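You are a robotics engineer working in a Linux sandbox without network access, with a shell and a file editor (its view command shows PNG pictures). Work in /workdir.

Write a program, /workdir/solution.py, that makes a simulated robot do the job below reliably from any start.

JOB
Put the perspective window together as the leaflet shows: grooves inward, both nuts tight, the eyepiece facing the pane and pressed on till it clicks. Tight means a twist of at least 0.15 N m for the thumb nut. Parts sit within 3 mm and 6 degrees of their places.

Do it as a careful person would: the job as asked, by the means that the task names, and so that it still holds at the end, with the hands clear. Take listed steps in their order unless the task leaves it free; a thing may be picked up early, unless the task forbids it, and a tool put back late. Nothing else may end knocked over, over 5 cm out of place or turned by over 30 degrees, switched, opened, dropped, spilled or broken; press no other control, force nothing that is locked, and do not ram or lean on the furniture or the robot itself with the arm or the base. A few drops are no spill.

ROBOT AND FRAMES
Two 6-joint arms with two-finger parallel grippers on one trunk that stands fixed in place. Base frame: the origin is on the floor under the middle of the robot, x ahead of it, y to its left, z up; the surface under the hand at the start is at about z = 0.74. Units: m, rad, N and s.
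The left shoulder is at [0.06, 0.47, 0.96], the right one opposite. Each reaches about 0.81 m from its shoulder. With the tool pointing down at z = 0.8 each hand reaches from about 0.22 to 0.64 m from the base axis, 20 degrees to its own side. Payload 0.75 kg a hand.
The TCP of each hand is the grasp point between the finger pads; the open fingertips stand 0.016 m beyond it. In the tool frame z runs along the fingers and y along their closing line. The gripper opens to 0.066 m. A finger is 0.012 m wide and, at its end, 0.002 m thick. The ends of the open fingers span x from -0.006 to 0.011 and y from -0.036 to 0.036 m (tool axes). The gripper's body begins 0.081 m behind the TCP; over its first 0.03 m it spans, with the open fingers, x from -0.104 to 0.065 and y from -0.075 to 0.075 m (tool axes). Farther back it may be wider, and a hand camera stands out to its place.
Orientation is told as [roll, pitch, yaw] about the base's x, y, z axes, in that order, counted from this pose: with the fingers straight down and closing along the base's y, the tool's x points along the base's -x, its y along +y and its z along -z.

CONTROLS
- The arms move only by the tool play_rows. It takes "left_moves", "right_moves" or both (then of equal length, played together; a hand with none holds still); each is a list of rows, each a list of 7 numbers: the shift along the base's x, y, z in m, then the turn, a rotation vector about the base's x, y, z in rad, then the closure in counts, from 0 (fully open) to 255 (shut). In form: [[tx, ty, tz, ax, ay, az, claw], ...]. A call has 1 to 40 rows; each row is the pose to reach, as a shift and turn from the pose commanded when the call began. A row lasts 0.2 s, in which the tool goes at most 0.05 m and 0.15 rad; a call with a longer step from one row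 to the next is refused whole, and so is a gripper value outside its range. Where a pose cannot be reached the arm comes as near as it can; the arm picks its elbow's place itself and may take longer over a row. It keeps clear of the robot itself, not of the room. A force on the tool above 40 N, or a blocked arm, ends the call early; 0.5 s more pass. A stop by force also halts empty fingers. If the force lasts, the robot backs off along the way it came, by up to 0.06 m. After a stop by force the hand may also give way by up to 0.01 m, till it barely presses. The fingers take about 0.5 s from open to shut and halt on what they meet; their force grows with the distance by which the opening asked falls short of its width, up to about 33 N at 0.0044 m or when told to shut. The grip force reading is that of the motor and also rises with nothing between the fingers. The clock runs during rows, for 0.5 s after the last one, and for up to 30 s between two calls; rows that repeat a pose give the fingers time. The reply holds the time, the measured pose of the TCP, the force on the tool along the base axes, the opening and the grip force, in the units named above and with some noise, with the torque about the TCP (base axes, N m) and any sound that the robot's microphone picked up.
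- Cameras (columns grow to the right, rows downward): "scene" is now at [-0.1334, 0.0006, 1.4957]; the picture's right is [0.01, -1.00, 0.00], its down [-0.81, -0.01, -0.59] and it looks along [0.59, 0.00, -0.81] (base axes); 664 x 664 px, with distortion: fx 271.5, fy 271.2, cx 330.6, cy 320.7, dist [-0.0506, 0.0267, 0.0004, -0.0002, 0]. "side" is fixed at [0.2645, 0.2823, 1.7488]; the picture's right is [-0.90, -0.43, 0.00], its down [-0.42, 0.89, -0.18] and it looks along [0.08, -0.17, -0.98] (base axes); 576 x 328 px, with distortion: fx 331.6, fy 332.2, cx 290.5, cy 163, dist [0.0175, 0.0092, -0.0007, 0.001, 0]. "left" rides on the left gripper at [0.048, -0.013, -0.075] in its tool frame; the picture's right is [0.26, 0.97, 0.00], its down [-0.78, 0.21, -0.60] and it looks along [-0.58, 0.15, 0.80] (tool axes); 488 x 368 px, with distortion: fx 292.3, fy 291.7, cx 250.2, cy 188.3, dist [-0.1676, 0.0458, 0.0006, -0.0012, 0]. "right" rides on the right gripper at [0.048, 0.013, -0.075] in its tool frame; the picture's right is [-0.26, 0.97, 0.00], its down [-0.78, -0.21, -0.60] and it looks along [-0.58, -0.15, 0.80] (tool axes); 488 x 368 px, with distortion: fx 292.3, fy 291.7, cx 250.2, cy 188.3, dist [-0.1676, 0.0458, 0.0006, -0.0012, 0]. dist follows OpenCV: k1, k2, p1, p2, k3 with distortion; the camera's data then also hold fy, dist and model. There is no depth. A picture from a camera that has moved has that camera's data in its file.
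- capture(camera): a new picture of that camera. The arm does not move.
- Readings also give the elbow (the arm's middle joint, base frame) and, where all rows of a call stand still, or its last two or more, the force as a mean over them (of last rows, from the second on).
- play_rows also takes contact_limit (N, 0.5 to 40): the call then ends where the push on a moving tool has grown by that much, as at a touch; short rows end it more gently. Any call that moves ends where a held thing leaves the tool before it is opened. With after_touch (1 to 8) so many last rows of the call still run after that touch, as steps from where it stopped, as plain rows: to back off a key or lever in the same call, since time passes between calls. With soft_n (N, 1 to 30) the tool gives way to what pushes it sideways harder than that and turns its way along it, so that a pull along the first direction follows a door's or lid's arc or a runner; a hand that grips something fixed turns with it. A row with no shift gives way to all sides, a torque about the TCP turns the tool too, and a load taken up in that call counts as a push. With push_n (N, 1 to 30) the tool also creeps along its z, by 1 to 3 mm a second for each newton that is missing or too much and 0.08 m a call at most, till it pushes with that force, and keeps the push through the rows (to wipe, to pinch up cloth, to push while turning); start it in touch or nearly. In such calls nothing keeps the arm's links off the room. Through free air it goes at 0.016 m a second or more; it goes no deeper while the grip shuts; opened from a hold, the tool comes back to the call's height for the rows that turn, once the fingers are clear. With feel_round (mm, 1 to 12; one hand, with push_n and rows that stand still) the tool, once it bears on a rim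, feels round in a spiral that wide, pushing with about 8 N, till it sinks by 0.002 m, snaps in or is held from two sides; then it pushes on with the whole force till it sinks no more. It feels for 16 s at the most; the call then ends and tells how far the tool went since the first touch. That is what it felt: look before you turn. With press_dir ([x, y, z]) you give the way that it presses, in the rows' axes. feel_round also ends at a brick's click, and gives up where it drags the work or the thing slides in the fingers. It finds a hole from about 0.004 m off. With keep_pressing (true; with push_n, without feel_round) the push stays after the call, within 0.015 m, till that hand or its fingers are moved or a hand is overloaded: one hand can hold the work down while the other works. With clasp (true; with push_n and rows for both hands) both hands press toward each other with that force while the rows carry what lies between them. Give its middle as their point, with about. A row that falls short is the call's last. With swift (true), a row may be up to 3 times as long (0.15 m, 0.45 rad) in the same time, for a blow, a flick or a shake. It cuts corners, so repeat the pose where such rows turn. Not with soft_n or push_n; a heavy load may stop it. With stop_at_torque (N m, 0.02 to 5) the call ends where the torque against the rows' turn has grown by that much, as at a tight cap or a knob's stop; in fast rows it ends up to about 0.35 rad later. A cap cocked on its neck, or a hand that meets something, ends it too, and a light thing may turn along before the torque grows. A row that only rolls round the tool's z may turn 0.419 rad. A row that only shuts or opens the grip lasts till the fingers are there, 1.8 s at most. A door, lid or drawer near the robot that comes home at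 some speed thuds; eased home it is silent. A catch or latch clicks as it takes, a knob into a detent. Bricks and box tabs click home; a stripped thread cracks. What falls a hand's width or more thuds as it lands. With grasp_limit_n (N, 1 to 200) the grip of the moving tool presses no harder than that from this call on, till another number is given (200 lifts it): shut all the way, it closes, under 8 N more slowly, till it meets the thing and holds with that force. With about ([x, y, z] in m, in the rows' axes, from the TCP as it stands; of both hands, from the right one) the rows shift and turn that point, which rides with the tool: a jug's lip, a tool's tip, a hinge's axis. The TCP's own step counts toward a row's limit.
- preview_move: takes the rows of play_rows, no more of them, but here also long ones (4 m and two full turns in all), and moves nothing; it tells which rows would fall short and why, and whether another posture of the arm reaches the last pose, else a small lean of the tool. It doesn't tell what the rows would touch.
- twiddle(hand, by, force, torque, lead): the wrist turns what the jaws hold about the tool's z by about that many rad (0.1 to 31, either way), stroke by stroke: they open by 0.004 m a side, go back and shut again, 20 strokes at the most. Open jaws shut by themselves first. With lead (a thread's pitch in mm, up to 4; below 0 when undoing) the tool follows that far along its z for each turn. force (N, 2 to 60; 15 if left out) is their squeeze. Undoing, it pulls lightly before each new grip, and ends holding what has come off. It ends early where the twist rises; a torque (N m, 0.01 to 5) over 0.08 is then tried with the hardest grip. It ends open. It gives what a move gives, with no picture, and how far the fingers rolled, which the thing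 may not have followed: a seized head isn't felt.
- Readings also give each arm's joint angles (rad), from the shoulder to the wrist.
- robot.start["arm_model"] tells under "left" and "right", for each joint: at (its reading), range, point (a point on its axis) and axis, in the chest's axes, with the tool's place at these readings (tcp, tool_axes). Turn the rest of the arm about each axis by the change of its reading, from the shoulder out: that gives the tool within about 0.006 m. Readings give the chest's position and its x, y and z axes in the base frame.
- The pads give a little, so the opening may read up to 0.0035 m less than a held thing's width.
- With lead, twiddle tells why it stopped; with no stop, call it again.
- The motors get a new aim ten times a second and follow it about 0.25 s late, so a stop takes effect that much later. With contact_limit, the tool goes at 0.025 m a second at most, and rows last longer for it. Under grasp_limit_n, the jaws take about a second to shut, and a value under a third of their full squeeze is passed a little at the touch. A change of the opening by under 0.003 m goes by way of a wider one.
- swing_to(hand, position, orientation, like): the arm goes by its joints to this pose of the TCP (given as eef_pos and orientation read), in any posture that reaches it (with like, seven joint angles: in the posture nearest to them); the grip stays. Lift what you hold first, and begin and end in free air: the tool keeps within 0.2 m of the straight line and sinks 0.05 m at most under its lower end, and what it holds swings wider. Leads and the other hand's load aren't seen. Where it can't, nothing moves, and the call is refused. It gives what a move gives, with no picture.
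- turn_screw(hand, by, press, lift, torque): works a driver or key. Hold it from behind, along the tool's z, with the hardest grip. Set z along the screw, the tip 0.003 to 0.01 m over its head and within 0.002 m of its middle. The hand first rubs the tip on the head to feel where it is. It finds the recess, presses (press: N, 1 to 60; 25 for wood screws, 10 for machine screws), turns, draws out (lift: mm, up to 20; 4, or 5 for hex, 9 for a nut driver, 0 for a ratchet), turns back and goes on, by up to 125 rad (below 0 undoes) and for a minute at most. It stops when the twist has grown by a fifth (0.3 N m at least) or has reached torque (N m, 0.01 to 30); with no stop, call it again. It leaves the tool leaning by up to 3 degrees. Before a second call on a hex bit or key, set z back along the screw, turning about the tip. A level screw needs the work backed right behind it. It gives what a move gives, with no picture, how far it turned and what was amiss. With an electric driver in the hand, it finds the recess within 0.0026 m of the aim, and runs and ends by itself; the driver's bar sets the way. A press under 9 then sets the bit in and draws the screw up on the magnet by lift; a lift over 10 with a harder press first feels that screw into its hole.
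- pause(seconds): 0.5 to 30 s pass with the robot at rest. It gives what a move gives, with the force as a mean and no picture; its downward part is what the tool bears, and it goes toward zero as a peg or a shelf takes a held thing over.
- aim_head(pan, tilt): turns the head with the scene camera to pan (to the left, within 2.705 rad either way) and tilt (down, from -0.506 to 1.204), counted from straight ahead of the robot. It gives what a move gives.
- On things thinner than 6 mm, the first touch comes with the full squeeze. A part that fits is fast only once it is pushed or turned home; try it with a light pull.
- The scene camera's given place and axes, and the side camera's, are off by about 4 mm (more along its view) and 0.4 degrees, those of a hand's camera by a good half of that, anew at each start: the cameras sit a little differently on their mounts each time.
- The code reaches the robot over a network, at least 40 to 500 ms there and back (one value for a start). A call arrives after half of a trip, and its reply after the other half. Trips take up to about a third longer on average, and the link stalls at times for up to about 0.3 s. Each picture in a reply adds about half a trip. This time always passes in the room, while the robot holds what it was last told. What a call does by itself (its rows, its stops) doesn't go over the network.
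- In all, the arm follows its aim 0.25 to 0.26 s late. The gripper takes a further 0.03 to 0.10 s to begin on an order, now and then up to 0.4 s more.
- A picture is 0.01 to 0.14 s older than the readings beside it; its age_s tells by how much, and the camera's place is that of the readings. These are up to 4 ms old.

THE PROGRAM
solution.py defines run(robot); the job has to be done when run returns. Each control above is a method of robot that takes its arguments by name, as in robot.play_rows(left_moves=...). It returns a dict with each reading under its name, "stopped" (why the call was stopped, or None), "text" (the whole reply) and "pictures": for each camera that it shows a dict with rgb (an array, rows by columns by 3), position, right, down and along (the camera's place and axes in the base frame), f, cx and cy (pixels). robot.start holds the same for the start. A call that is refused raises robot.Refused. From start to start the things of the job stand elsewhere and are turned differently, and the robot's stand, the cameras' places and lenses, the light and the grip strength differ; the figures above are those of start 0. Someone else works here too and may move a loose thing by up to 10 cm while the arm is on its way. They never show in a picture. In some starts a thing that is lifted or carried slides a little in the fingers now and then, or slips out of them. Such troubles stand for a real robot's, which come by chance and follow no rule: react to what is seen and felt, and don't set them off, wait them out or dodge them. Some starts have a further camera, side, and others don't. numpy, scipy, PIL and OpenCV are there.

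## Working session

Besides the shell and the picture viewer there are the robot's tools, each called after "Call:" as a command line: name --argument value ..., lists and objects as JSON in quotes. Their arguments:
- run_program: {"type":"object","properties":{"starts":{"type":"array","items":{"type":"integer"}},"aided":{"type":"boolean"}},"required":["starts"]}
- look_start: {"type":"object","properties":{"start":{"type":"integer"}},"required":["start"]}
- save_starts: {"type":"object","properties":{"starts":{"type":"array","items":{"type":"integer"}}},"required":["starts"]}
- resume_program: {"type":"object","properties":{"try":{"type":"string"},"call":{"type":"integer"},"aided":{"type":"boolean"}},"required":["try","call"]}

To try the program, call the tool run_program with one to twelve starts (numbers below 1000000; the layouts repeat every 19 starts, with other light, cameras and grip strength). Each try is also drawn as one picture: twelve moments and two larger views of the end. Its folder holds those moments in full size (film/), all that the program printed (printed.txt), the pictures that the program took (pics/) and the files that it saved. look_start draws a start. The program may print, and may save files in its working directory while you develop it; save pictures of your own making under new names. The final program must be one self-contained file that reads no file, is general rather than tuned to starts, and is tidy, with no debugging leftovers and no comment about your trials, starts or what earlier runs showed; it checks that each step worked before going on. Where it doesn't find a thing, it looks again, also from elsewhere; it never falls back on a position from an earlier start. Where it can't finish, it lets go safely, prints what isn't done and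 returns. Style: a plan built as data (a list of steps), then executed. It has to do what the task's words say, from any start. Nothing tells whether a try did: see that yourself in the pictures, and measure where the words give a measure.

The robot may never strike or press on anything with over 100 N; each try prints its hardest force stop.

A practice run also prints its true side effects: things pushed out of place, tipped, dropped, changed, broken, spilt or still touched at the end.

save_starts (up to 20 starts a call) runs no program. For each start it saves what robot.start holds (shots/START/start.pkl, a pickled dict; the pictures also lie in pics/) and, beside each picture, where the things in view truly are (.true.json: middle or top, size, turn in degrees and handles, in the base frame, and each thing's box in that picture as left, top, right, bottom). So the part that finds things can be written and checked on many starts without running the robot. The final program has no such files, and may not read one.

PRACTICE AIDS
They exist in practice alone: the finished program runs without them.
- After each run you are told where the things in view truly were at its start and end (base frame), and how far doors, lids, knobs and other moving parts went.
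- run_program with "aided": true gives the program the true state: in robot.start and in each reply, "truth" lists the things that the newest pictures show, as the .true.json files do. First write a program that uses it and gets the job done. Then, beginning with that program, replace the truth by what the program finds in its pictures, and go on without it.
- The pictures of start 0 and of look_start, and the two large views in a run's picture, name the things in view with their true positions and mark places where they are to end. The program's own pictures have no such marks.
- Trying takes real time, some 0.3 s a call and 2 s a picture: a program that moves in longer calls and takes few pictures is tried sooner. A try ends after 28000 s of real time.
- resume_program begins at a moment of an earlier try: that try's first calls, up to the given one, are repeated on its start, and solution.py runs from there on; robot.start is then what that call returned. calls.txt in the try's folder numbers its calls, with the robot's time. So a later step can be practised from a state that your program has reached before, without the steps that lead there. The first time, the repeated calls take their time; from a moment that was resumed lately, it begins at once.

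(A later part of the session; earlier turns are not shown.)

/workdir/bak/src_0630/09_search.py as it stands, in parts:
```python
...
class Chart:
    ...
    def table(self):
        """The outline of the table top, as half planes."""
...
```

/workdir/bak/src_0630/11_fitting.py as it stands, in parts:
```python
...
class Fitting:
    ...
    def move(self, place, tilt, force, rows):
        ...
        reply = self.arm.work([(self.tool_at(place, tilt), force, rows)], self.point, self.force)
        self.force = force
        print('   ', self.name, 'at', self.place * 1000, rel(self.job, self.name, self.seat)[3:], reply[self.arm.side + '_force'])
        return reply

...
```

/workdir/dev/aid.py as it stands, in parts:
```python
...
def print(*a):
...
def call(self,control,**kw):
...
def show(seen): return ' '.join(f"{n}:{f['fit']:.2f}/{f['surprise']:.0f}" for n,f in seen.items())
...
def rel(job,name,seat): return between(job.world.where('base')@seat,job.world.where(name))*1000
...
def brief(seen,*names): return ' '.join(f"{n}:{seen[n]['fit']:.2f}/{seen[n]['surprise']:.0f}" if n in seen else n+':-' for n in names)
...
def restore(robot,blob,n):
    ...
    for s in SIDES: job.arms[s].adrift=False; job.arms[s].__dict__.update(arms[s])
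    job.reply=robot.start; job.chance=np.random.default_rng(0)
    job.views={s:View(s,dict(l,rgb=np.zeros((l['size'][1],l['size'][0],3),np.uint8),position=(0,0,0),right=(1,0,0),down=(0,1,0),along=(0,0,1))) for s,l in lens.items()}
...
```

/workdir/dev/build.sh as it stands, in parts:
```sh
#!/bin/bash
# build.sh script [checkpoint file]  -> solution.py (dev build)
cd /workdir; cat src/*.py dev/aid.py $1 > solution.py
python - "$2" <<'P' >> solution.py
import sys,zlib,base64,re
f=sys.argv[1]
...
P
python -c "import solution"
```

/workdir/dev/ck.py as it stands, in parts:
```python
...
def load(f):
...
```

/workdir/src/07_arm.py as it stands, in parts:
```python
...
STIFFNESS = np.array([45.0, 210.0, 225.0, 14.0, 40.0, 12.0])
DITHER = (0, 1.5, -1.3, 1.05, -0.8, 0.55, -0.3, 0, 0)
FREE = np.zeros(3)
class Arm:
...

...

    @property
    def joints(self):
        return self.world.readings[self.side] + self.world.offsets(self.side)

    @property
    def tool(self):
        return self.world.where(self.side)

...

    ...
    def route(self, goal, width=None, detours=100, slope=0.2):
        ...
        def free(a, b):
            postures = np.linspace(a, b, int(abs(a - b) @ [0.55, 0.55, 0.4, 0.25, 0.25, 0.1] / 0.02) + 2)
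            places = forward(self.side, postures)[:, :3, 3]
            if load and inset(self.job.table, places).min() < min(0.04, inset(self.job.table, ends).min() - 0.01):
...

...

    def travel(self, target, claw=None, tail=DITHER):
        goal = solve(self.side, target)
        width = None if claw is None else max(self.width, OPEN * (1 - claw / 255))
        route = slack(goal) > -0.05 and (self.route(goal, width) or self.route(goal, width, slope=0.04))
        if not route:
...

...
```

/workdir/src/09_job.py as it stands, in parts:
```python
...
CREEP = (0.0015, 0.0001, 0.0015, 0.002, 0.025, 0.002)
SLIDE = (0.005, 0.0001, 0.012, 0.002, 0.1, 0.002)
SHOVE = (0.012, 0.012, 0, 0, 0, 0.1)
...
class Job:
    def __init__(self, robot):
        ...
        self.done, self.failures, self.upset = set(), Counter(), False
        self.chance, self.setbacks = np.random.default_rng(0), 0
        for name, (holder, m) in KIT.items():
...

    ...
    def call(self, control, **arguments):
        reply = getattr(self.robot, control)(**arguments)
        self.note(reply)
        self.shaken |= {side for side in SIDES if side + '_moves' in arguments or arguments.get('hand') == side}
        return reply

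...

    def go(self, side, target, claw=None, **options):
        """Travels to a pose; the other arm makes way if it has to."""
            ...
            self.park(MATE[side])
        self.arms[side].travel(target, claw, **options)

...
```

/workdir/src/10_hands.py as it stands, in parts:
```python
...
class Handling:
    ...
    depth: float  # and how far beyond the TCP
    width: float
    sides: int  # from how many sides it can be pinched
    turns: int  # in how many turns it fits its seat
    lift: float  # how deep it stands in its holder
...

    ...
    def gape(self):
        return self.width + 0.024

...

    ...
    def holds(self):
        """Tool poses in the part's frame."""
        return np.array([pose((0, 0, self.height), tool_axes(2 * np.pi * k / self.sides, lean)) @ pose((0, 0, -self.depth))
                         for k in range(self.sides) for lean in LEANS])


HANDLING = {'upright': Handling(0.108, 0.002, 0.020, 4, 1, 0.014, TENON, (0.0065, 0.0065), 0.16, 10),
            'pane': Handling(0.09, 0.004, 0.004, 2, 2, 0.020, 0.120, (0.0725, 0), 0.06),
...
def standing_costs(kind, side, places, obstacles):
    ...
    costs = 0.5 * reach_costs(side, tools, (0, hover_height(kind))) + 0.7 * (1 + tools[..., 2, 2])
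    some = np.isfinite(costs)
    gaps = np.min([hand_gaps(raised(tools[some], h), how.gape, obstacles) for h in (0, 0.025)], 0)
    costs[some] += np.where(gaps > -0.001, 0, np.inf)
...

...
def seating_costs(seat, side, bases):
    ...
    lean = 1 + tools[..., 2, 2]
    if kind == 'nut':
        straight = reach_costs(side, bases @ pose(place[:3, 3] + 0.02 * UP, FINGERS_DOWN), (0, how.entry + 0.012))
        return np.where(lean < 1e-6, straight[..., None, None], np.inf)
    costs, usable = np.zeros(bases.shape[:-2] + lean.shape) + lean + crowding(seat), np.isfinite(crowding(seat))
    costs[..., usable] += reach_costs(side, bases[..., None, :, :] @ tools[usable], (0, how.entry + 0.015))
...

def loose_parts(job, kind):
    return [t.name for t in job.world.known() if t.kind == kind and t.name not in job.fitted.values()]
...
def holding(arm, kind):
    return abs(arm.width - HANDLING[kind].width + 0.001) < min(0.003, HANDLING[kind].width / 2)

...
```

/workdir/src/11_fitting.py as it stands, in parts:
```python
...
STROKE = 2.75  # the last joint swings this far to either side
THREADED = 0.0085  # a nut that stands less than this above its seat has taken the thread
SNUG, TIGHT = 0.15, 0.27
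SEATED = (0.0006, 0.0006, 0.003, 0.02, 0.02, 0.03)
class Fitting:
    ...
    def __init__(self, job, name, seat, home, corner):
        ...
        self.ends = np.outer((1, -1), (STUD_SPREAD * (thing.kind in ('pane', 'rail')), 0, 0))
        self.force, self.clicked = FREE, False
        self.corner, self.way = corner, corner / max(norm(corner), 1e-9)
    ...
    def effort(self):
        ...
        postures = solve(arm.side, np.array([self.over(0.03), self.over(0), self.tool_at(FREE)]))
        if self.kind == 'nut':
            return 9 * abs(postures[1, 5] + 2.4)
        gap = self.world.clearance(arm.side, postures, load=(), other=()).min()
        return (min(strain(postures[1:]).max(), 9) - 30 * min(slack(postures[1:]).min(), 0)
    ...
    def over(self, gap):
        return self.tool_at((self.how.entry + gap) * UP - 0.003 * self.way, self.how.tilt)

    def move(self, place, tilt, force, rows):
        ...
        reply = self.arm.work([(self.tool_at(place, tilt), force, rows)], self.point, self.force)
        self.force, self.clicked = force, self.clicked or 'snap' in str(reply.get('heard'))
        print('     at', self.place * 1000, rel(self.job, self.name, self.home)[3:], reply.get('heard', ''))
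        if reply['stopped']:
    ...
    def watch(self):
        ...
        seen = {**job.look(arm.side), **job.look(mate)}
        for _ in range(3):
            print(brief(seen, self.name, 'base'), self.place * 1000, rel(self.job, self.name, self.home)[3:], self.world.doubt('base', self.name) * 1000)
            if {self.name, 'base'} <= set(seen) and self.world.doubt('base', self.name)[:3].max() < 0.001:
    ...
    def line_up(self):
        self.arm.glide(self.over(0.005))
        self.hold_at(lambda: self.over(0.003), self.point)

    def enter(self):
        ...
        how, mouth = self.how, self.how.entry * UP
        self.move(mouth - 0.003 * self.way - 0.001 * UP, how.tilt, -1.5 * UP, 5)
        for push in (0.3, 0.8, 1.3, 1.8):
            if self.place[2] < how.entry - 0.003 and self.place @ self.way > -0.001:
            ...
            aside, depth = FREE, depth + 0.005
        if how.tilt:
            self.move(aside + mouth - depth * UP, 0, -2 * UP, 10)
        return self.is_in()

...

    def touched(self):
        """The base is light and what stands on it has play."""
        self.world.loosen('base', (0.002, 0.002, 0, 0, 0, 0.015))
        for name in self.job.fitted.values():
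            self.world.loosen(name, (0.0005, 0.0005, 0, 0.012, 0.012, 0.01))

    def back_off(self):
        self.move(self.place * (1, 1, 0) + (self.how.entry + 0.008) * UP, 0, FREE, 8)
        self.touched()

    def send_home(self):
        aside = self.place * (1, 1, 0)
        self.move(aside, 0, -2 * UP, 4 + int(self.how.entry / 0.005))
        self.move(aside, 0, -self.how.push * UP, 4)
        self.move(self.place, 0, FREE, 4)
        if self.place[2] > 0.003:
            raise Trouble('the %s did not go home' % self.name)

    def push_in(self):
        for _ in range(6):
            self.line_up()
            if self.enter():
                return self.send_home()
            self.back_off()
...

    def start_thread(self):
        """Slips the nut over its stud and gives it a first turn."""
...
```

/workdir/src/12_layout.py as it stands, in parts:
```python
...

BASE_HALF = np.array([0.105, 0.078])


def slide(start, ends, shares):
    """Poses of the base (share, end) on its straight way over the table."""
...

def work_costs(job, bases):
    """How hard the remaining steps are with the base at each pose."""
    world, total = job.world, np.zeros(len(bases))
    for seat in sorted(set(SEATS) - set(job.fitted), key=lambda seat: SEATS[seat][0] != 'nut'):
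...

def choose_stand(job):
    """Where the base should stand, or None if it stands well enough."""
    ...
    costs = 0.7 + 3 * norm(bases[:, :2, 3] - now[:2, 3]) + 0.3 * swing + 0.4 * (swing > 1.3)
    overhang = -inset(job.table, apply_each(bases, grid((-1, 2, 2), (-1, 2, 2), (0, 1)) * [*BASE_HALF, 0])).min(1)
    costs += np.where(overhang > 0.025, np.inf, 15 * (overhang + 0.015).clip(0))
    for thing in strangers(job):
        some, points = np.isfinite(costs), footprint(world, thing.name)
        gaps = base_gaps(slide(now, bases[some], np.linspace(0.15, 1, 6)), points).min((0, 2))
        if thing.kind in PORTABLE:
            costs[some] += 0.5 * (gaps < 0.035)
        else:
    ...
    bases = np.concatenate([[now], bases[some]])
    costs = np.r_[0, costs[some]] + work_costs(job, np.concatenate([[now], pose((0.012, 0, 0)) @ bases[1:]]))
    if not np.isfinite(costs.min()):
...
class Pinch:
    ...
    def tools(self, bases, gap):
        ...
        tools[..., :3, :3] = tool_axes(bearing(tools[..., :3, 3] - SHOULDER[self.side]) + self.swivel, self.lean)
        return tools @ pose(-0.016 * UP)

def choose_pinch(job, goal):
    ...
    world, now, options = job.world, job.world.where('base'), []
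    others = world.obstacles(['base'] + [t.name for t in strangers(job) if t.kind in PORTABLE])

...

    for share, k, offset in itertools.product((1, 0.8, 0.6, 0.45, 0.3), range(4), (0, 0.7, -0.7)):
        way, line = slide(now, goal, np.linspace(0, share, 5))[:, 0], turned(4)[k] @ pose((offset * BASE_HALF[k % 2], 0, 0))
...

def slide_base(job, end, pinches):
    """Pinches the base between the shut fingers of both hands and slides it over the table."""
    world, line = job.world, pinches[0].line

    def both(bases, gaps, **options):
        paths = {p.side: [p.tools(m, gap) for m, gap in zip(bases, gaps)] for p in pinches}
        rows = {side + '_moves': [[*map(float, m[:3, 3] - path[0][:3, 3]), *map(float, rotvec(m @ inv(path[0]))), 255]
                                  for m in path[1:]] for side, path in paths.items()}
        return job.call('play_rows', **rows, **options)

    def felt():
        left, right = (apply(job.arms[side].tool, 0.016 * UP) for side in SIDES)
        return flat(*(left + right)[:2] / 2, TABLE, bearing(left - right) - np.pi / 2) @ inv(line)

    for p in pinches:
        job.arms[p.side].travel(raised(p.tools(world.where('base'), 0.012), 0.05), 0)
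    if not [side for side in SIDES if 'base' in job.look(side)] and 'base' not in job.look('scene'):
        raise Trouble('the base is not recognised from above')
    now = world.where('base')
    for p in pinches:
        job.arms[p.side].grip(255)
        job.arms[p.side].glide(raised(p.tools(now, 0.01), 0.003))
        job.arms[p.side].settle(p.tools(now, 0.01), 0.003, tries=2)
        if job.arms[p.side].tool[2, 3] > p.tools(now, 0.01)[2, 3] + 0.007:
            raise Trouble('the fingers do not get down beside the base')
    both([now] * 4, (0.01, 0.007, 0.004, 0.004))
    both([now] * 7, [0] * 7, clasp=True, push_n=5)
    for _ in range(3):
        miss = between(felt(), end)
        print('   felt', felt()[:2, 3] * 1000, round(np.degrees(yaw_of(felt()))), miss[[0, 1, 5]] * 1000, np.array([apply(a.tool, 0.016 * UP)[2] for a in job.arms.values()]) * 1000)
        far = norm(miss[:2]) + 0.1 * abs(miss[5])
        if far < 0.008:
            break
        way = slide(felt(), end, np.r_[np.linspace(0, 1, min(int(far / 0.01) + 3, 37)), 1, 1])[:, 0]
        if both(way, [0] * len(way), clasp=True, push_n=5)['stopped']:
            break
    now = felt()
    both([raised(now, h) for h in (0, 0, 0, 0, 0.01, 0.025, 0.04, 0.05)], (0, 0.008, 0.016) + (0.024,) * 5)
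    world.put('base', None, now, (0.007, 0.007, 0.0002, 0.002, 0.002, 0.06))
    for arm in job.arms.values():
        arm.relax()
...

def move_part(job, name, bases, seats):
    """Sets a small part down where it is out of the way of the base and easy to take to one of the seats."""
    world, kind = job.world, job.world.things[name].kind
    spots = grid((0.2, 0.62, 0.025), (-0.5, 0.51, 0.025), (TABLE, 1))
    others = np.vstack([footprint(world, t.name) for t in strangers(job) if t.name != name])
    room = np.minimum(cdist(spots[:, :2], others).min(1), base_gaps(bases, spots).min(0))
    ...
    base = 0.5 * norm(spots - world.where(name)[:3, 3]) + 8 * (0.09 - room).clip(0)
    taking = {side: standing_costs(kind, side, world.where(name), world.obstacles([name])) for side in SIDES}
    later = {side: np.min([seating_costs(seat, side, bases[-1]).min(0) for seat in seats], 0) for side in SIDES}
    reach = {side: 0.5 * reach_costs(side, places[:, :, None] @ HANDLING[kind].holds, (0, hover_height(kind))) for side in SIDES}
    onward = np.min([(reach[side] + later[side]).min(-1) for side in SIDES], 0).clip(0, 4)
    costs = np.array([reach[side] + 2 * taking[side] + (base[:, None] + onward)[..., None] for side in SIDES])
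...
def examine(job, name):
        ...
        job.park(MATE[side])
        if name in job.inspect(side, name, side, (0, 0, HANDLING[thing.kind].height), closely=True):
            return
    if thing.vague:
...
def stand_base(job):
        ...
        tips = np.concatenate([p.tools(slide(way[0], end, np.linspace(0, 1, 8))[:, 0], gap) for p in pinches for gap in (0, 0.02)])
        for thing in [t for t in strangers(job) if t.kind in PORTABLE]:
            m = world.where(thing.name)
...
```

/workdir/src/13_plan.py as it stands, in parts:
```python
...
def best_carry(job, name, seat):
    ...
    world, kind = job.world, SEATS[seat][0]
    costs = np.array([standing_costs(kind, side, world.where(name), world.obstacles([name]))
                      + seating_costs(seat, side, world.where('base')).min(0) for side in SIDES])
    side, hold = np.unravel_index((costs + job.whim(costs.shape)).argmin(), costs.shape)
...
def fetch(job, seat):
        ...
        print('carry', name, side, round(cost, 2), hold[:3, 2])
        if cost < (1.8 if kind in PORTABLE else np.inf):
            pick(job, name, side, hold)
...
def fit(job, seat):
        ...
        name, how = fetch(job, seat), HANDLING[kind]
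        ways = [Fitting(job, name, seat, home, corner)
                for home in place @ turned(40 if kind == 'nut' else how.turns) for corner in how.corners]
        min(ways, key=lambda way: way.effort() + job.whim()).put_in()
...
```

```bash
cd /workdir; python - <<'E'
from dev.ed import *
# arm
sub('07','DITHER = (0, 1.5, -1.3, 1.05, -0.8, 0.55, -0.3, 0, 0)','DITHER = (0, -1.5, 1.25, -1.0, 0.75, -0.5, 0.25, 0, 0)  # the first and widest swing goes upward')
sub('07','''        goal = solve(self.side, target)
        width = None if claw is None else max(self.width, OPEN * (1 - claw / 255))
''','''        """Goes to a pose by a free way. An empty hand opens wide, unless it is told otherwise."""
        goal, claw = solve(self.side, target), 255 if self.world.carried(self.side) else claw
        width = max(self.width, OPEN * (1 - claw / 255))
''')
sub('07','def travel(self, target, claw=None, tail=DITHER):','def travel(self, target, claw=0, tail=DITHER):')
sub('09','def go(self, side, target, claw=None, **options):','def go(self, side, target, claw=0):')
sub('09','self.arms[side].travel(target, claw, **options)','self.arms[side].travel(target, claw)')
sub('09','SLIDE = (0.005, 0.0001, 0.012, 0.002, 0.1, 0.002)','SLIDE = (0.005, 0.0005, 0.012, 0.015, 0.1, 0.01)')
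# hands
cut('10','    width: float\n','    turns: int','''    widths: tuple  # its width between the fingers, from each side from which it can be pinched
''')
sub('10','return self.width + 0.024','return max(self.widths) + 0.024')
sub('10','''tool_axes(2 * np.pi * k / self.sides, lean)) @ pose((0, 0, -self.depth))
                         for k in range(self.sides) for lean in LEANS])''','''tool_axes(yaw, lean)) @ pose((0, 0, -self.depth))
                         for yaw in yaw_of(turned(len(self.widths))) for lean in LEANS])''')
cut('10',"HANDLING = {","SEATS = ",'''HANDLING = {'upright': Handling(0.108, 0.002, (0.020,) * 4, 1, 0.014, TENON, (0.0065, 0.0065), 0.16, 10),
            'pane': Handling(0.09, 0.004, (0.004,) * 2, 2, 0.020, 0.120, (0.0725, 0), 0.06),
            'rail': Handling(0.005, 0.006, (0.020,) * 2, 2, 0.0, 0.021),
            'nut': Handling(0.0115, 0.009, (0.025,) * 10, 10, 0.0, 0.011),
            'post': Handling(0.036, 0.005, (0.016,) * 4, 4, 0.0, TENON, (0.005, 0.005), 0.2, 10),
            'eyepiece': Handling(0.029, 0.008, (0.006, 0.028) * 2, 2, 0.0, 0.010, push=8)}
''')
sub('10','''    some = np.isfinite(costs)
    gaps = np.min([hand_gaps(raised(tools[some]''','''    costs += 30 * np.repeat(np.subtract(how.widths, min(how.widths)), len(LEANS))
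    some = np.isfinite(costs)
    gaps = np.min([hand_gaps(raised(tools[some]''')
cut('10',"    if kind == 'nut':\n        straight","    costs, usable","")
sub('10','''def loose_parts(job, kind):''','''def turning_costs(seat, side, bases):
    """The cost of turning a nut on its stud, for which the hand has to stand upright over it."""
    return reach_costs(side, bases @ pose(SEATS[seat][1][:3, 3] + 0.02 * UP, FINGERS_DOWN), (0, 0.023))


def loose_parts(job, kind):''')
sub('10',"    return abs(arm.width - HANDLING[kind].width + 0.001) < min(0.003, HANDLING[kind].width / 2)",
"    return any(abs(arm.width - width + 0.001) < min(0.003, width / 2) for width in HANDLING[kind].widths)")
# fitting
sub('11','''THREADED = 0.0085  # a nut that stands less than this above its seat has taken the thread
''','''THREAD = 0.006  # a nut takes the thread this far above its seat
HOVER = 0.0045
BACK = 0.004  # the leading corner is set in this far from the wall
''')
sub('11','''        if self.kind == 'nut':
            return 9 * abs(postures[1, 5] + 2.4)
''','')
sub('11','(self.how.entry + gap) * UP - 0.003 * self.way','(self.how.entry + gap) * UP - BACK * self.way')
cut('11','        for _ in range(3):\n            print(brief','            ahead = ','''        for enough in (0.001, 0.001, 0.0013, 0.0017):
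            print(brief(seen, self.name, 'base'), self.place * 1000, rel(self.job, self.name, self.home)[3:], self.world.doubt('base', self.name) * 1000)
            if {self.name, 'base'} <= set(seen) and self.world.doubt('base', self.name)[:3].max() < enough:
                return
''')
sub('11','''        self.arm.glide(self.over(0.005))
        self.hold_at(lambda: self.over(0.003), self.point)''','''        self.arm.glide(self.over(HOVER + 0.004))
        self.hold_at(lambda: self.over(HOVER), self.point)''')
sub('11','''self.move(mouth - 0.003 * self.way - 0.001 * UP, how.tilt, -1.5 * UP, 5)
        for push in (0.3, 0.8, 1.3, 1.8):''','''self.move(mouth - BACK * self.way - 0.001 * UP, how.tilt, -1.5 * UP, 6)
        for push in (0.3, 0.8, 1.2, 1.6, 2.0):''')
cut('11','    def touched(self):','    def push_in(self):','''    def touched(self):
        """The base is light, what stands on it has play, and the pads let the held part tip."""
        world = self.world
        world.loosen('base', (0.002, 0.002, 0, 0, 0, 0.015))
        world.unsettle(self.name, self.arm.tool, (0.0005, 0.0003, 0.0005, 0.015, 0.02, 0.005))
        for name in self.job.fitted.values():
            world.loosen(name, (0.0005, 0.0005, 0, 0.012, 0.012, 0.01))

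    def back_off(self):
        self.arm.work([(raised(self.arm.tool, self.how.entry + 0.016 - self.place[2]), FREE, 8)], self.point, self.force)
        self.force = FREE
        self.touched()
        self.job.look(self.arm.side)

    def send_home(self):
        aside = self.place * (1, 1, 0)
        self.move(aside, 0, -2 * UP, 4 + int(self.how.entry / 0.005))
        self.move(aside, 0, -self.how.push * UP, 4)
        if self.place[2] > 0.003:
            raise Trouble('the %s did not go home' % self.name)
        self.move(self.place, 0, -min(self.how.push / 2, 3) * UP, 3)

''')
cut('11','    def start_thread(self):',None,'''    def slip_on(self):
        """Slips a nut over its stud as far as the thread, which holds it from then on."""
        for _ in range(6):
            self.line_up()
            self.move(0.010 * UP, 0, -1.5 * UP, 6)
            for push in (2.5, 4):
                if self.place[2] > THREAD + 0.0015:
                    self.move(THREAD * UP, 0, -push * UP, 4)
            if self.place[2] < THREAD + 0.0035:
                return
            self.back_off()
        raise Trouble('the nut does not go over its stud')

    def put_in(self):
        job, nut = self.job, self.kind == 'nut'
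        self.approach()
        self.slip_on() if nut else self.push_in()
        if self.kind == 'eyepiece' and not self.clicked:
            raise Trouble('the eyepiece has not clicked')
        self.touched()
        home = raised(self.home, THREAD * nut)
        self.world.put(self.name, 'base', home, SEATED)
        if nut or self.clicked:
            # It is fast now, and must not be pulled at again whatever the pictures show.
            job.fitted[self.seat] = self.name
        self.arm.grip(claw_for(self.how.gape))
        self.arm.rise(hover_height(self.kind))
        check_seat(job, self.name, home, MATE[self.arm.side], 0.004 if nut else 0.002)
        job.fitted[self.seat] = self.name


def check_seat(job, name, seat, side, proud):
    """Makes sure with the hands' cameras that a part sits in its place, or at most so much above it."""
    world, faults = job.world, 0
    for glance in range(5):
        world.put(name, 'base', seat, SEATED)
        if glance:
            job.park(MATE[side])
        seen = job.inspect(side, name, 'base', afresh=glance > 1) if glance else job.look(side)
        off = between(world.where('base') @ seat, world.where(name))
        print('   sits', brief(seen, name, 'base'), off * 1000, world.doubt('base', name) * 1000)
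        if name in seen and world.doubt('base', name)[2] < 0.001:
            if norm(off[:2]) < 0.0025 and off[2] < proud and norm(off[3:]) < 0.08:
                return world.constrain('base', name, seat, (0.0004, 0.0004, 0.0004, 0.02, 0.02, 0.02))
            faults += 1
        if faults == 2:
            break
        side = MATE[side] if glance == 2 else side
    raise Trouble('the %s does not sit in its place' % name)


def tighten(job, seat):
    """Turns a nut down stroke by stroke. The hand presses on it meanwhile, so that the base cannot turn along."""
    world, name, place = job.world, job.fitted[seat], SEATS[seat][1]
    side = min(SIDES, key=lambda side: turning_costs(seat, side, world.where('base')))
    arm, gape = job.arms[side], claw_for(HANDLING['nut'].gape)

    def wound_back():
        q = solve(side, pose(apply(world.where('base') @ place, 0.023 * UP), FINGERS_DOWN))
        return forward(side, np.r_[q[:5], -STROKE])

    def come_down():
        world.put(name, 'base', raised(place, THREAD / 2), SEATED)
        job.go(side, raised(wound_back(), 0.02), gape)
        seen = {**job.look(side), **job.look(MATE[side])}
        if 'base' not in seen and 'base' not in job.inspect(MATE[side], 'base', side, afresh=True):
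            raise Trouble('the base is not recognised from above')
        arm.glide(raised(wound_back(), 0.002))

    def stroke(angle, step, torque):
        """Tells whether the twist has risen by that torque; if so the hand is drawn back."""
        if norm(wound_back()[:3, 3] - arm.tool[:3, 3]) > 0.002:
            arm.settle(wound_back(), 0.0015, tries=3)
        arm.grip(255, grasp_limit_n=200)
        if not holding(arm, 'nut'):
            raise Trouble('the fingers did not close on the %s' % name)
        arm.work([(arm.tool, -12 * UP, 4)])
        reply = arm.roll(angle, step, stop_at_torque=torque)
        print('     stroke', torque, (arm.tool[:3, 3] - wound_back()[:3, 3]) * 1000, arm.joints[5], reply[side + '_torque'], reply[side + '_force'], reply.get('heard', ''))
        if not reply['stopped']:
            arm.relax()
            arm.grip(claw_for(0.038))
            arm.roll(-STROKE)
            return False
        arm.grip(gape)
        arm.rise(hover_height('nut'))
        world.loosen('base', (0.004, 0.004, 0, 0, 0, 0.05))
        if 'torque' not in reply['stopped']:
            raise Trouble('the hand was stopped at the %s' % name)
        return True

    come_down()
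    for _ in range(14):
        if stroke(STROKE, 0.15, SNUG):
            come_down()
            if stroke(1.3 - STROKE, 0.05, TIGHT):
                return check_seat(job, name, place, MATE[side], 0.0013)
    raise Trouble('the %s does not get tight' % name)
''')
sub('13',"""        ways = [Fitting(job, name, seat, home, corner)
                for home in place @ turned(40 if kind == 'nut' else how.turns) for corner in how.corners]""",
"""        ways = [Fitting(job, name, seat, home, corner) for home in place @ turned(how.turns) for corner in how.corners]""")
E
grep -n "def roll" -A 9 src/07_arm.py
```

```text
62:    def roll(self, angle, step=0.4, **options):
63-        """Turns the last joint alone to an angle."""
64-        end = np.r_[self.aim[:5], angle]
65-        aims = np.linspace(self.aim, end, int(abs(angle - self.aim[5]) / step) + 2)[1:]
66-        reply = self.job.call('play_rows', **{self.side + '_moves': self.rows([*aims, end])}, **options)
67-        if reply['stopped']:
68-            self.relax()
69-        return reply
70-
71-    def play(self, aims, claw=None, **options):
```

```bash
cd /workdir; for s in 98 99 100 104; do echo "=== $s"; awk '/checkpoint 11 /,/checkpoint 12 /' runs/033_start$s/debug.txt | grep -v "^   \[" | cut -c1-130 | tail -12; done; python - <<'E'
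import pickle
C=pickle.load(open('/workdir/runs/033_start99/calls.pkl','rb'))
print([(c['r']['t'],c['r'].get('heard')) for c in C if c['r'].get('heard')])
E
```

```text
=== 98
     at [-1.8  1.2  9.6] [-4.4 -1.6  0.1] 
     at [-2.2  0.9 10. ] [-2.3 -1.6 -0. ] 
     at [-2.5  0.1  9.9] [-5.5  3.4  2.1] 
     at [0.1 3.8 1.8] [ 8.6 -3.4  4.2] 
eyepiece:0.73/1 base:0.79/0 [-0.1  4.   2. ] [9.1 2.8 5.6] [0.2 0.2 0.5 3.3 7.2 5.6]
   ends [-0.1  4.   2.  -0.1  4.   2. ]
     at [0.2 1.3 0.7] [-10.7   1.3   1.2] snap
     at [0.1 2.4 0.4] [-10.7   1.2   1.2] 
     at [-0.1  1.9  0.8] [-3.6 -1.6  1.9] 
   sits eyepiece:0.70/1 base:0.78/0 [ -0.    0.3   0.4   9.2   2.  -12.3]
** press the eyepiece on True base [334.  69.] 3 est [-6.8  1.2  3.6] eyepiece [-0.7 -0.   3. ] 1 real 2295 cpu 251
== checkpoint 12 call 692 t 1724.5
=== 99
eyepiece:0.78/1 base:0.91/0 [ 0.3  1.5 13.3] [  0.8 -15.9  -1.8] [0.2 0.2 0.5 4.6 5.8 7.2]
eyepiece:0.70/1 base:0.88/0 [-0.7  3.  11.9] [6.7 1.6 1.5] [0.2 0.2 0.4 4.3 5.6 6.9]
eyepiece:0.69/0 base:0.88/0 [-0.7  2.3 12.6] [ 3.9  2.  -3.3] [0.2 0.2 0.4 4.1 5.6 6.7]
     at [-1.  -1.   6.5] [1.3 0.6 8.6] 
eyepiece:0.70/0 base:0.88/0 [-0.9  0.1  6. ] [2.1 2.8 8.2] [0.2 0.2 0.5 4.1 5.9 6.6]
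   ends [-0.9  0.1  6.  -0.9  0.1  6. ]
     at [-0.1 -1.5  1.2] [-3.9 -3.8  3.4] snap
     at [-0.1 -1.5  1.1] [-6.1 -5.4 -3.1] 
     at [-0.1 -1.4  1.6] [2.6 4.7 5.9] 
   sits eyepiece:0.79/2 base:0.91/0 [ -0.1  -0.4   0.8 -15.9  -1.9  23.2]
** press the eyepiece on True base [427. -40.] 81 est [ -4.7  -1.7 -11.4] eyepiece [0.1 0.4 0. ] 1 real 2151 cpu 240
== checkpoint 12 call 605 t 1514.0
=== 100
eyepiece:0.70/2 base:0.87/0 [ 1.4  0.4 11.1] [-2.  -7.9  0.1] [0.2 0.2 0.3 2.7 6.  5.1]
eyepiece:0.70/2 base:0.88/0 [ 1.4 -0.7 10.6] [-2.1 -6.6  0.9] [0.2 0.2 0.3 2.7 6.2 5. ]
     at [-0.1 -0.9  8.5] [-1.6  3.9 -1.5] 
     at [1.7 1.2 4.5] [ 5.  -9.3 -2.6] 
eyepiece:0.75/0 base:0.89/0 [1.  1.1 4. ] [  3.5 -12.5  -0.9] [0.2 0.2 0.3 2.7 6.6 5. ]
   ends [1.  1.1 4.  1.  1.1 4. ]
     at [0.  0.1 1. ] [-4.2  5.7 -1.3] 
     at [1.8 1.2 0.1] [ 1.4 -3.5 -0.3] snap
     at [0.9 0.8 0.1] [-0.3  3.6 -0. ] 
   sits eyepiece:0.70/1 base:0.89/0 [-0.   0.4  0.7 11.5  3.9 16.8]
** press the eyepiece on True base [359.  60.] 46 est [-1.7  3.  -0.1] eyepiece [ 0.5 -0.3  0. ] 0 real 2006 cpu 227
== checkpoint 12 call 627 t 1455.5
=== 104
eyepiece:0.72/4 base:0.82/1 [ 0.3  0.6 11.4] [-2.4 -0.5 -2.8] [0.2 0.2 0.3 4.  8.1 7.1]
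eyepiece:0.78/2 base:0.82/1 [ 0.6  0.1 13.2] [-3.2 -2.2 -1.1] [0.2 0.2 0.3 3.7 7.3 6.7]
     at [-1.6 -0.3  9.2] [ 6.5  3.1 -3.1] 
     at [-0.7  0.5  4.6] [-0.4  8.1  3.2] 
eyepiece:0.74/1 base:0.83/0 [0.2 0.2 3.7] [-4.3  3.9  1.6] [0.2 0.2 0.3 3.6 8.  6.5]
   ends [0.2 0.2 3.7 0.2 0.2 3.7]
     at [-0.2  0.2  0.1] [3.9 3.6 2.6] snap
     at [-0.6  0.8 -0.9] [-0.9  3.5 -1.1] 
     at [-0.1  0.1  0.1] [ 2.  -1.5 -3.1] 
   sits eyepiece:0.76/1 base:0.82/0 [-0.  -0.3 -0.2 -8.3 12.1 10.1]
** press the eyepiece on True base [327.  23.] -97 est [-4.1 -4.2 26.7] eyepiece [0.3 0.6 0. ] 1 real 2075 cpu 252
== checkpoint 12 call 648 t 1535.0
[(1505.6, 'snap')]
```

```bash
cd /workdir; python - <<'E'
from dev.ed import *
sub('09','''        self.note(reply)
        self.shaken |=''','''        self.note(reply)
        self.clicks += 'snap' in str(reply.get('heard'))
        self.shaken |=''')
sub('09','self.chance, self.setbacks = np.random.default_rng(0), 0','self.chance, self.setbacks, self.clicks = np.random.default_rng(0), 0, 0')
sub('11','self.force, self.clicked = FREE, False','self.force, self.clicks = FREE, job.clicks')
sub('11','''    @property
    def frame(self):''','''    @property
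    def clicked(self):
        return self.kind == 'eyepiece' and self.job.clicks > self.clicks

    @property
    def frame(self):''')
sub('11',"""        self.force, self.clicked = force, self.clicked or 'snap' in str(reply.get('heard'))
""","        self.force = force\n")
sub('11',"""        if how.tilt:
            self.move(aside + mouth - depth * UP, 0, -2 * UP, 10)
        return self.is_in()""","""        if how.tilt:
            self.move(aside + mouth - depth * UP, 0, -2 * UP, 10)
        return self.clicked or self.is_in()""")
cut('11','    def send_home(self):','    def push_in(self):','''    def send_home(self):
        aside = self.place * (1, 1, 0)
        self.move(aside, 0, -2 * UP, 4 + int(self.how.entry / 0.005))
        for push in (self.how.push, 2 * self.how.push):
            self.move(aside, 0, -push * UP, 4)
            if self.clicked if self.kind == 'eyepiece' else self.place[2] < 0.003:
                return self.move(self.place, 0, -min(push / 2, 3) * UP, 3)
        raise Trouble('the %s does not go home' % self.name)

''')
sub('11',"""        if self.kind == 'eyepiece' and not self.clicked:
            raise Trouble('the eyepiece has not clicked')
""","")
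# layout
sub('12','''BASE_HALF = np.array([0.105, 0.078])
''','''BASE_HALF = np.array([0.105, 0.078])
TIP = 0.016 * UP  # the fingertips, in the tool's frame
SQUEEZE = 5.0
''')
sub('12','''def work_costs(job, bases):''','''def taking_costs(job, name, side):
    thing = job.world.things[name]
    if thing.parent in SIDES:
        return np.zeros(len(HANDLING[thing.kind].holds))
    return standing_costs(thing.kind, side, job.world.where(name), job.world.obstacles([name]))


def movable(job):
    """The small parts that a hand could take out of the way."""
    return [t for t in strangers(job) if t.kind in PORTABLE and min(taking_costs(job, t.name, side).min() for side in SIDES) < 3]


def work_costs(job, bases):''')
cut('12',"    world, total = job.world, np.zeros(len(bases))","def choose_stand",'''    total = np.zeros(len(bases))
    for seat in sorted(set(SEATS) - set(job.fitted), key=lambda seat: SEATS[seat][0] != 'nut'):
        kind, some, options = SEATS[seat][0], total < 6, []
        for side in SIDES:
            taking = np.min([taking_costs(job, name, side) for name in loose_parts(job, kind)], 0)
            taking = np.minimum(taking, 0.5) if kind in PORTABLE else taking
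            if kind == 'nut':
                options.append(turning_costs(seat, side, bases[some]) + taking.min())
            elif np.isfinite(taking).any():
                options.append((seating_costs(seat, side, bases[some]) + taking).min((1, 2)))
        total[some] += np.min(options, 0) if options else np.inf
    return total


def overhang(job, bases):
    return -inset(job.table, apply_each(bases, grid((-1, 2, 2), (-1, 2, 2), (0, 1)) * [*BASE_HALF, 0])).min(-1)


''')
cut('12',"    overhang = -inset(job.table, apply_each(bases, grid((-1, 2, 2), (-1, 2, 2), (0, 1)) * [*BASE_HALF, 0])).min(1)\n","        some, points","""    costs += np.where(overhang(job, bases) > 0.012, np.inf, 20 * (overhang(job, bases) + 0.02).clip(0))
    small = movable(job)
    for thing in strangers(job):
""")
sub('12',"""        if thing.kind in PORTABLE:
            costs[some] += 0.5""","""        if thing in small:
            costs[some] += 0.5""")
sub('12',"costs = np.r_[0, costs[some]] + work_costs(job, np.concatenate([[now], pose((0.012, 0, 0)) @ bases[1:]]))",
"""costs = np.r_[200 * max(overhang(job, now) - 0.018, 0), costs[some]]
    costs += work_costs(job, np.concatenate([[now], pose((0.008, 0, 0)) @ bases[1:]]))""")
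sub('12',"return tools @ pose(-0.016 * UP)","return tools @ pose(-TIP)")
sub('12',"others = world.obstacles(['base'] + [t.name for t in strangers(job) if t.kind in PORTABLE])","others = world.obstacles(['base'] + [t.name for t in movable(job)])")
sub('12',"range(4), (0, 0.7, -0.7)):","range(4), (0, 0.55, -0.55)):")
cut('12',"def slide_base(job, end, pinches):","def move_part",'''def slide_base(job, end, pinches):
    """Pinches the base between the shut fingers of both hands and slides it over the table."""
    world, line, forces = job.world, pinches[0].line, dict.fromkeys(SIDES, FREE)

    def both(legs):
        """Leads both hands through legs of (pose of the base, gap, squeeze, rows)."""
        moves = {}
        for p in pinches:
            arm = job.arms[p.side]
            own = [(p.tools(m, gap), -np.sign(p.reach) * squeeze * (m @ line)[:3, 1], rows) for m, gap, squeeze, rows in legs]
            aims = arm.lead(own, TIP, forces[p.side])
            moves[p.side + '_moves'], forces[p.side] = arm.rows(aims + aims[-1:]), own[-1][1]
        if job.call('play_rows', **moves)['stopped']:
            raise Trouble('the hands were stopped at the base')

    def felt():
        """Where the base is by the fingertips, and by how much they are too close for holding it."""
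        left, right = (apply(job.arms[side].tool, TIP) for side in SIDES)
        middle = flat(*(left + right)[:2] / 2, TABLE, bearing(left - right) - np.pi / 2)
        return middle @ inv(line), 2 * pinches[0].reach - norm(left - right)

    for p in pinches:
        job.arms[p.side].travel(raised(p.tools(world.where('base'), 0.012), 0.05))
    if not [side for side in SIDES if 'base' in job.look(side)] and 'base' not in job.look('scene'):
        raise Trouble('the base is not recognised from above')
    now = world.where('base')
    for p in pinches:
        job.arms[p.side].grip(255)
        job.arms[p.side].glide(raised(p.tools(now, 0.01), 0.003))
        job.arms[p.side].settle(p.tools(now, 0.01), 0.003, tries=2)
        if job.arms[p.side].tool[2, 3] > p.tools(now, 0.01)[2, 3] + 0.007:
            raise Trouble('the fingers do not get down beside the base')
    world.loosen('base', (0.008, 0.008, 0, 0, 0, 0.08))
    both([(now, 0.002, 0, 4), (now, 0, SQUEEZE, 8)])
    for _ in range(5):
        now, short = felt()
        miss = between(now, end)
        print('   felt', now[:2, 3] * 1000, round(np.degrees(yaw_of(now))), miss[[0, 1, 5]] * 1000, round(short * 1000, 1), np.array([apply(a.tool, TIP)[2] for a in job.arms.values()]) * 1000, job.reply['left_force'], job.reply['right_force'])
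        rows = int((norm(miss[:2]) + 0.1 * abs(miss[5])) / 0.007)
        if rows < 1 or short > 0.012:
            break
        both([(m, 0, SQUEEZE, 1) for m in slide(now, end, np.linspace(0, 1, rows + 3)[1:21])[:, 0]])
    now = felt()[0]
    world.put('base', None, now, (0.008, 0.008, 0.0002, 0.002, 0.002, 0.08))
    both([(now, 0, 0, 6), (now, 0.012, 0, 3), (raised(now, 0.05), 0.015, 0, 5)])
    for side in SIDES:
        job.park(side)
    if 'base' not in job.look('scene', overview=True) or world.missing():
        job.survey()


def free_spots(job, name, bases):
    """Spots on the table that are clear of everything but a part itself, and the room round each."""
    spots = grid((0.2, 0.62, 0.025), (-0.5, 0.51, 0.025), (TABLE, 1))
    others = np.vstack([footprint(job.world, t.name) for t in strangers(job) if t.name != name])
    room = np.minimum(cdist(spots[:, :2], others).min(1), base_gaps(bases, spots).min(0))
    free = (room > 0.05) & (inset(job.table, spots) > 0.035)
    return spots[free], room[free]


''')
cut('12',"    spots = grid((0.2, 0.62, 0.025), (-0.5, 0.51, 0.025), (TABLE, 1))\n    others = np.vstack([footprint(world","    places = ","    spots, room = free_spots(job, name, bases)\n")
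sub('12',"taking = {side: standing_costs(kind, side, world.where(name), world.obstacles([name])) for side in SIDES}","taking = {side: taking_costs(job, name, side) for side in SIDES}")
sub('12',"    onward = np.min([(reach[side] + later[side]).min(-1) for side in SIDES], 0).clip(0, 4)",
"""    onward = np.min([reach[side] + np.minimum(later[side], 1.5 + later[side].min()) for side in SIDES], (0, 3)).clip(0, 6)""")
sub('12',"        if name in job.inspect(side, name, side, (0, 0, HANDLING[thing.kind].height), closely=True):\n            return",
"""        seen = job.inspect(side, name, side, (0, 0, HANDLING[thing.kind].height), closely=True)
        if name in seen or thing.parent in seen:
            return""")
sub('12',"for thing in [t for t in strangers(job) if t.kind in PORTABLE]:","for thing in movable(job):")
sub('13',"""    costs = np.array([standing_costs(kind, side, world.where(name), world.obstacles([name]))
                      + seating_costs(seat, side, world.where('base')).min(0) for side in SIDES])""",
"""    costs = np.array([taking_costs(job, name, side) + seating_costs(seat, side, world.where('base')).min(0) for side in SIDES])""")
sub('dev/aid.py',"job.reply=robot.start;","job.clicks=0; job.reply=robot.start;")
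E
dev/build.sh dev/full.py; cat dev/plan1.py | head -40
```

```text
from dev.det0 import *
Arm.relax=lambda s:None
def mk(st):
    s,v,tr=load(st)
    class R: start=s
    job=Job(R); w=job.world; ch=Chart(v,v.given); job.table=ch.patch('table').equations; w.put('leaflet',None,flat(.65,0,TABLE,-np.pi/2),np.zeros(6))
    for n,h in (('upright 2','upright holder'),('pane','pane holder'),('rail','rail rest')):
        if h not in tr: tr[h]=flat(*tr[n][:2,3],TABLE,yaw_of(tr[n]))
    for n in w.missing(): w.put(n,None,tr.get(n,flat(.6,.5,TABLE)),np.zeros(6)+.001)
    return job
if __name__=='__main__':
  for st in map(int,sys.argv[1:]):
    job=mk(st); w=job.world; t0=time.time(); print(st,'from',w.where('base')[:2,3]*1000,round(np.degrees(yaw_of(w.where('base')))),end=' ')
    for k in range(4):
        try:
            g=choose_stand(job)
            if g is None: break
            end,grips=choose_pinch(job,g); way=slide(w.where('base'),g,np.linspace(0,1,10))[:,0]
            print('      pinch to',end[:2,3]*1000,round(np.degrees(yaw_of(end))),[(p.swivel,p.lean) for p in grips],grips[0].line[:2,3]*1000,'in way',[t.name for t in strangers(job) if t.kind in PORTABLE and base_gaps(way[1:],w.where(t.name)[None,:3,3]).min()<.04],f'{time.time()-t0:.0f}s',end=' ')
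            w.put('base',None,end,np.zeros(6)+.001)
        except Trouble as e: print('TROUBLE',e); break
```

```bash
cd /workdir; python - <<'E'
from dev.ed import *
sub('13',"""    for _ in range(3):
        examine(job, name)""","""    for fair in (1.8, 3.0, np.inf):
        examine(job, name)""")
sub('13',"if cost < (1.8 if kind in PORTABLE else np.inf):","if cost < (fair if kind in PORTABLE else np.inf):")
E
dev/build.sh dev/full.py; sed -i 's/^from dev.det0 import \*/from dev.det0 import *\nimport solution; solution.print=lambda *a:print(*a,end=" ")/' dev/plan1.py; (python dev/plan1.py 0 1 2 3 4 5 6 7 8 9 > /tmp/a.txt 2>&1 &  python dev/plan1.py 10 11 12 13 14 15 16 17 18 > /tmp/b.txt 2>&1; wait); cat /tmp/a.txt /tmp/b.txt | sed 's/\([0-9]\.[0-9][0-9]\)[0-9]*/\1/g; s/  */ /g' | sed 's/ \([0-9]* from\)/\n\1/g' | cut -c1-420
```

```text
Traceback (most recent call last):
 File "/workdir/dev/plan1.py", line 14, in <module>
 job=mk(st); w=job.world; t0=time.time(); print(st,'from',w.where('base')[:2,3]*1000,round(np.degrees(yaw_of(w.where('base')))),end=' ')
 ~~~~~^^^^^^^^^^^^^^^^^^^^^^^^^^^^^^^^^^^^^^^^^^^^^^^^^^^^^^^^^^^^^^^^^^^^^^^^^^^^^^^^^^^^^^^^^
TypeError: print() got an unexpected keyword argument 'end'
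Traceback (most recent call last):
 File "/workdir/dev/plan1.py", line 14, in <module>
 job=mk(st); w=job.world; t0=time.time(); print(st,'from',w.where('base')[:2,3]*1000,round(np.degrees(yaw_of(w.where('base')))),end=' ')
 ~~~~~^^^^^^^^^^^^^^^^^^^^^^^^^^^^^^^^^^^^^^^^^^^^^^^^^^^^^^^^^^^^^^^^^^^^^^^^^^^^^^^^^^^^^^^^^
TypeError: print() got an unexpected keyword argument 'end'
```

```bash
cd /workdir; sed -i 's/^import solution; solution.print=.*/import solution; from builtins import print; solution.print=lambda *a:print(*a,end=" ")/' dev/plan1.py; (python dev/plan1.py 0 1 2 3 4 5 6 7 8 9 > /tmp/a.txt 2>&1 &  python dev/plan1.py 10 11 12 13 14 15 16 17 18 > /tmp/b.txt 2>&1; wait); cat /tmp/a.txt /tmp/b.txt | sed 's/\([0-9]\.[0-9][0-9]\)[0-9]*/\1/g; s/  */ /g' | sed 's/ \([0-9]* from\)/\n\1/g' | cut -c1-420
```

```text
0 from [512. 25.] 81 stand inf 3.83 [340. 100.] 90.0 pinch to [340. 100.] 90 [(0, 0.15), (0, 0.15)] [0. 0.] in way ['nut 1', 'post'] 12s stand 1.49 1.49 [340. 100.] 90.0
1 from [484. -31.] 68 stand inf 2.65 [340. -25.] 90.0 pinch to [340. -25.] 90 [(-0.6, 0.35), (0, 0.15)] [0. 0.] in way ['nut 1'] 11s stand 1.35 1.35 [340. -25.] 90.00
2 from [525. -36.] -21 stand inf 5.04 [440. -0.] 59.99 pinch to [440. -0.] 60 [(0, 0.35), (0, 0.35)] [-57.8 0. ] in way [] 5s stand 2.17 2.17 [440. -0.] 59.99
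3 from [444. 99.] -83 stand inf 4.43 [420. 50.] 90.0 pinch to [436.8 84.3] -31 [(0, 0.15), (0, 0.35)] [ -0. -42.9] in way [] 11s stand inf 4.61 [420. 50.] 90.0 pinch to [431.8 74. ] 5 [(0, 0.15), (0, 0.35)] [0. 0.] in way [] 15s stand inf 3.89 [420. 50.] 90.0 pinch to [428.2 66.8] 31 [(0, 0.15), (0, 0.55)] [57.8 0. ] in way [] 22s stand inf 3.33 [420. 50.] 90.0 pinch to [420. 50.] 90 [(0, 0.15), (0, 0.35)] [0. 0.] in
4 from [521. -43.] 123 stand inf 3.84 [400. -75.] 105.0 pinch to [400. -75.] 105 [(0, 0.35), (-0.6, 0.35)] [0. 0.] in way ['post', 'eyepiece'] 12s stand 1.66 1.66 [400. -75.] 105.00
5 from [459. 129.] -16 stand inf 3.36 [380. 50.] 29.99 pinch to [380. 50.] 30 [(0, 0.15), (0, 0.35)] [0. 0.] in way ['nut 1'] 16s stand 1.43 1.43 [380. 50.] 29.99
6 from [400. -13.] 96 stand 1.71 1.71 [400. -13.] 96.00
7 from [447. 43.] 48 stand 3.10 3.10 [447. 43.] 48.00
8 from [488. 1.] -170 stand inf 3.66 [380. -0.] 149.99 pinch to [380. -0.] 150 [(0, 0.35), (-0.6, 0.35)] [0. 0.] in way ['post'] 20s stand 1.84 1.84 [380. -0.] 150.00
9 from [489. -27.] -79 stand inf 3.78 [360. 25.] -90.00 pinch to [360. 25.] -90 [(0, 0.15), (0, 0.15)] [0. 0.] in way ['nut 1'] 16s stand 1.82 1.82 [360. 25.] -90.00
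10 from [499. -76.] -89 stand inf 5.08 [420. -50.] 59.99 pinch to [475.3 -68.2] -44 [(0, 0.35), (-0.6, 0.35)] [0. 0.] in way ['post', 'eyepiece'] 11s stand inf 4.37 [400. -50.] 59.99 pinch to [400. -50.] 60 [(-0.6, 0.75), (0, 0.15)] [0. 0.] in way ['post'] 27s stand 1.48 1.48 [400. -50.] 60.00
11 from [446. -16.] -179 stand inf 3.39 [340. -0.] 180.0 pinch to [340. -0.] -180 [(-0.6, 0.35), (0.6, 0.35)] [-57.8 0. ] in way [] 9s stand 1.66 1.66 [340. -0.] -179.99
12 from [526. -10.] -179 stand inf 3.72 [360. -50.] 119.99 pinch to [393.2 -42. ] 132 [(0, 0.35), (0.6, 0.35)] [0. 0.] in way ['nut 1', 'post'] 16s stand 2.59 2.59 [393.2 -42. ] 132.20
13 from [515. -78.] -90 stand inf 3.20 [380. -0.] -90.00 pinch to [380. -0.] -90 [(0.6, 0.35), (-0.6, 0.35)] [ -0. -42.9] in way [] 9s stand 1.70 1.70 [380. -0.] -90.0
14 from [466. -87.] 68 stand inf 2.76 [340. -25.] 90.0 pinch to [340. -25.] 90 [(0, 0.35), (0, 0.15)] [0. 0.] in way ['eyepiece'] 14s stand 1.47 1.47 [340. -25.] 90.00
15 from [485. -69.] 36 stand inf 2.56 [400. -0.] 45.0 pinch to [400. -0.] 45 [(0.6, 0.35), (0, 0.35)] [0. 0.] in way [] 18s stand 1.39 1.39 [400. -0.] 45.0
16 from [466. 118.] -97 stand inf 3.62 [380. 25.] -105.00 pinch to [380. 25.] -105 [(0, 0.15), (0.6, 0.35)] [0. 0.] in way ['post', 'eyepiece'] 18s stand 1.74 1.74 [380. 25.] -105.00
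17 from [ 491. -102.] -78 stand inf 3.15 [320. -0.] -90.00 pinch to [320. -0.] -90 [(-0.6, 0.35), (0, 0.15)] [0. 0.] in way ['nut 1', 'eyepiece'] 14s stand 1.22 1.22 [320. -0.] -90.00
18 from [523. -36.] 79 stand inf 2.65 [380. -50.] 59.99 pinch to [380. -50.] 60 [(0, 0.35), (0, 0.15)] [0. 0.] in way ['eyepiece'] 12s stand 1.38 1.38 [380. -50.] 60.00 
```

```bash
cd /workdir; python - <<'E'
from dev.ed import *
sub('12',"    for _ in range(6):\n        goal = choose_stand","    for _ in range(8):\n        goal = choose_stand")
E
sed 's/^STOP=99/STOP=1/' dev/full.py > dev/stand.py; dev/build.sh dev/stand.py
```

```text
(no output)
```

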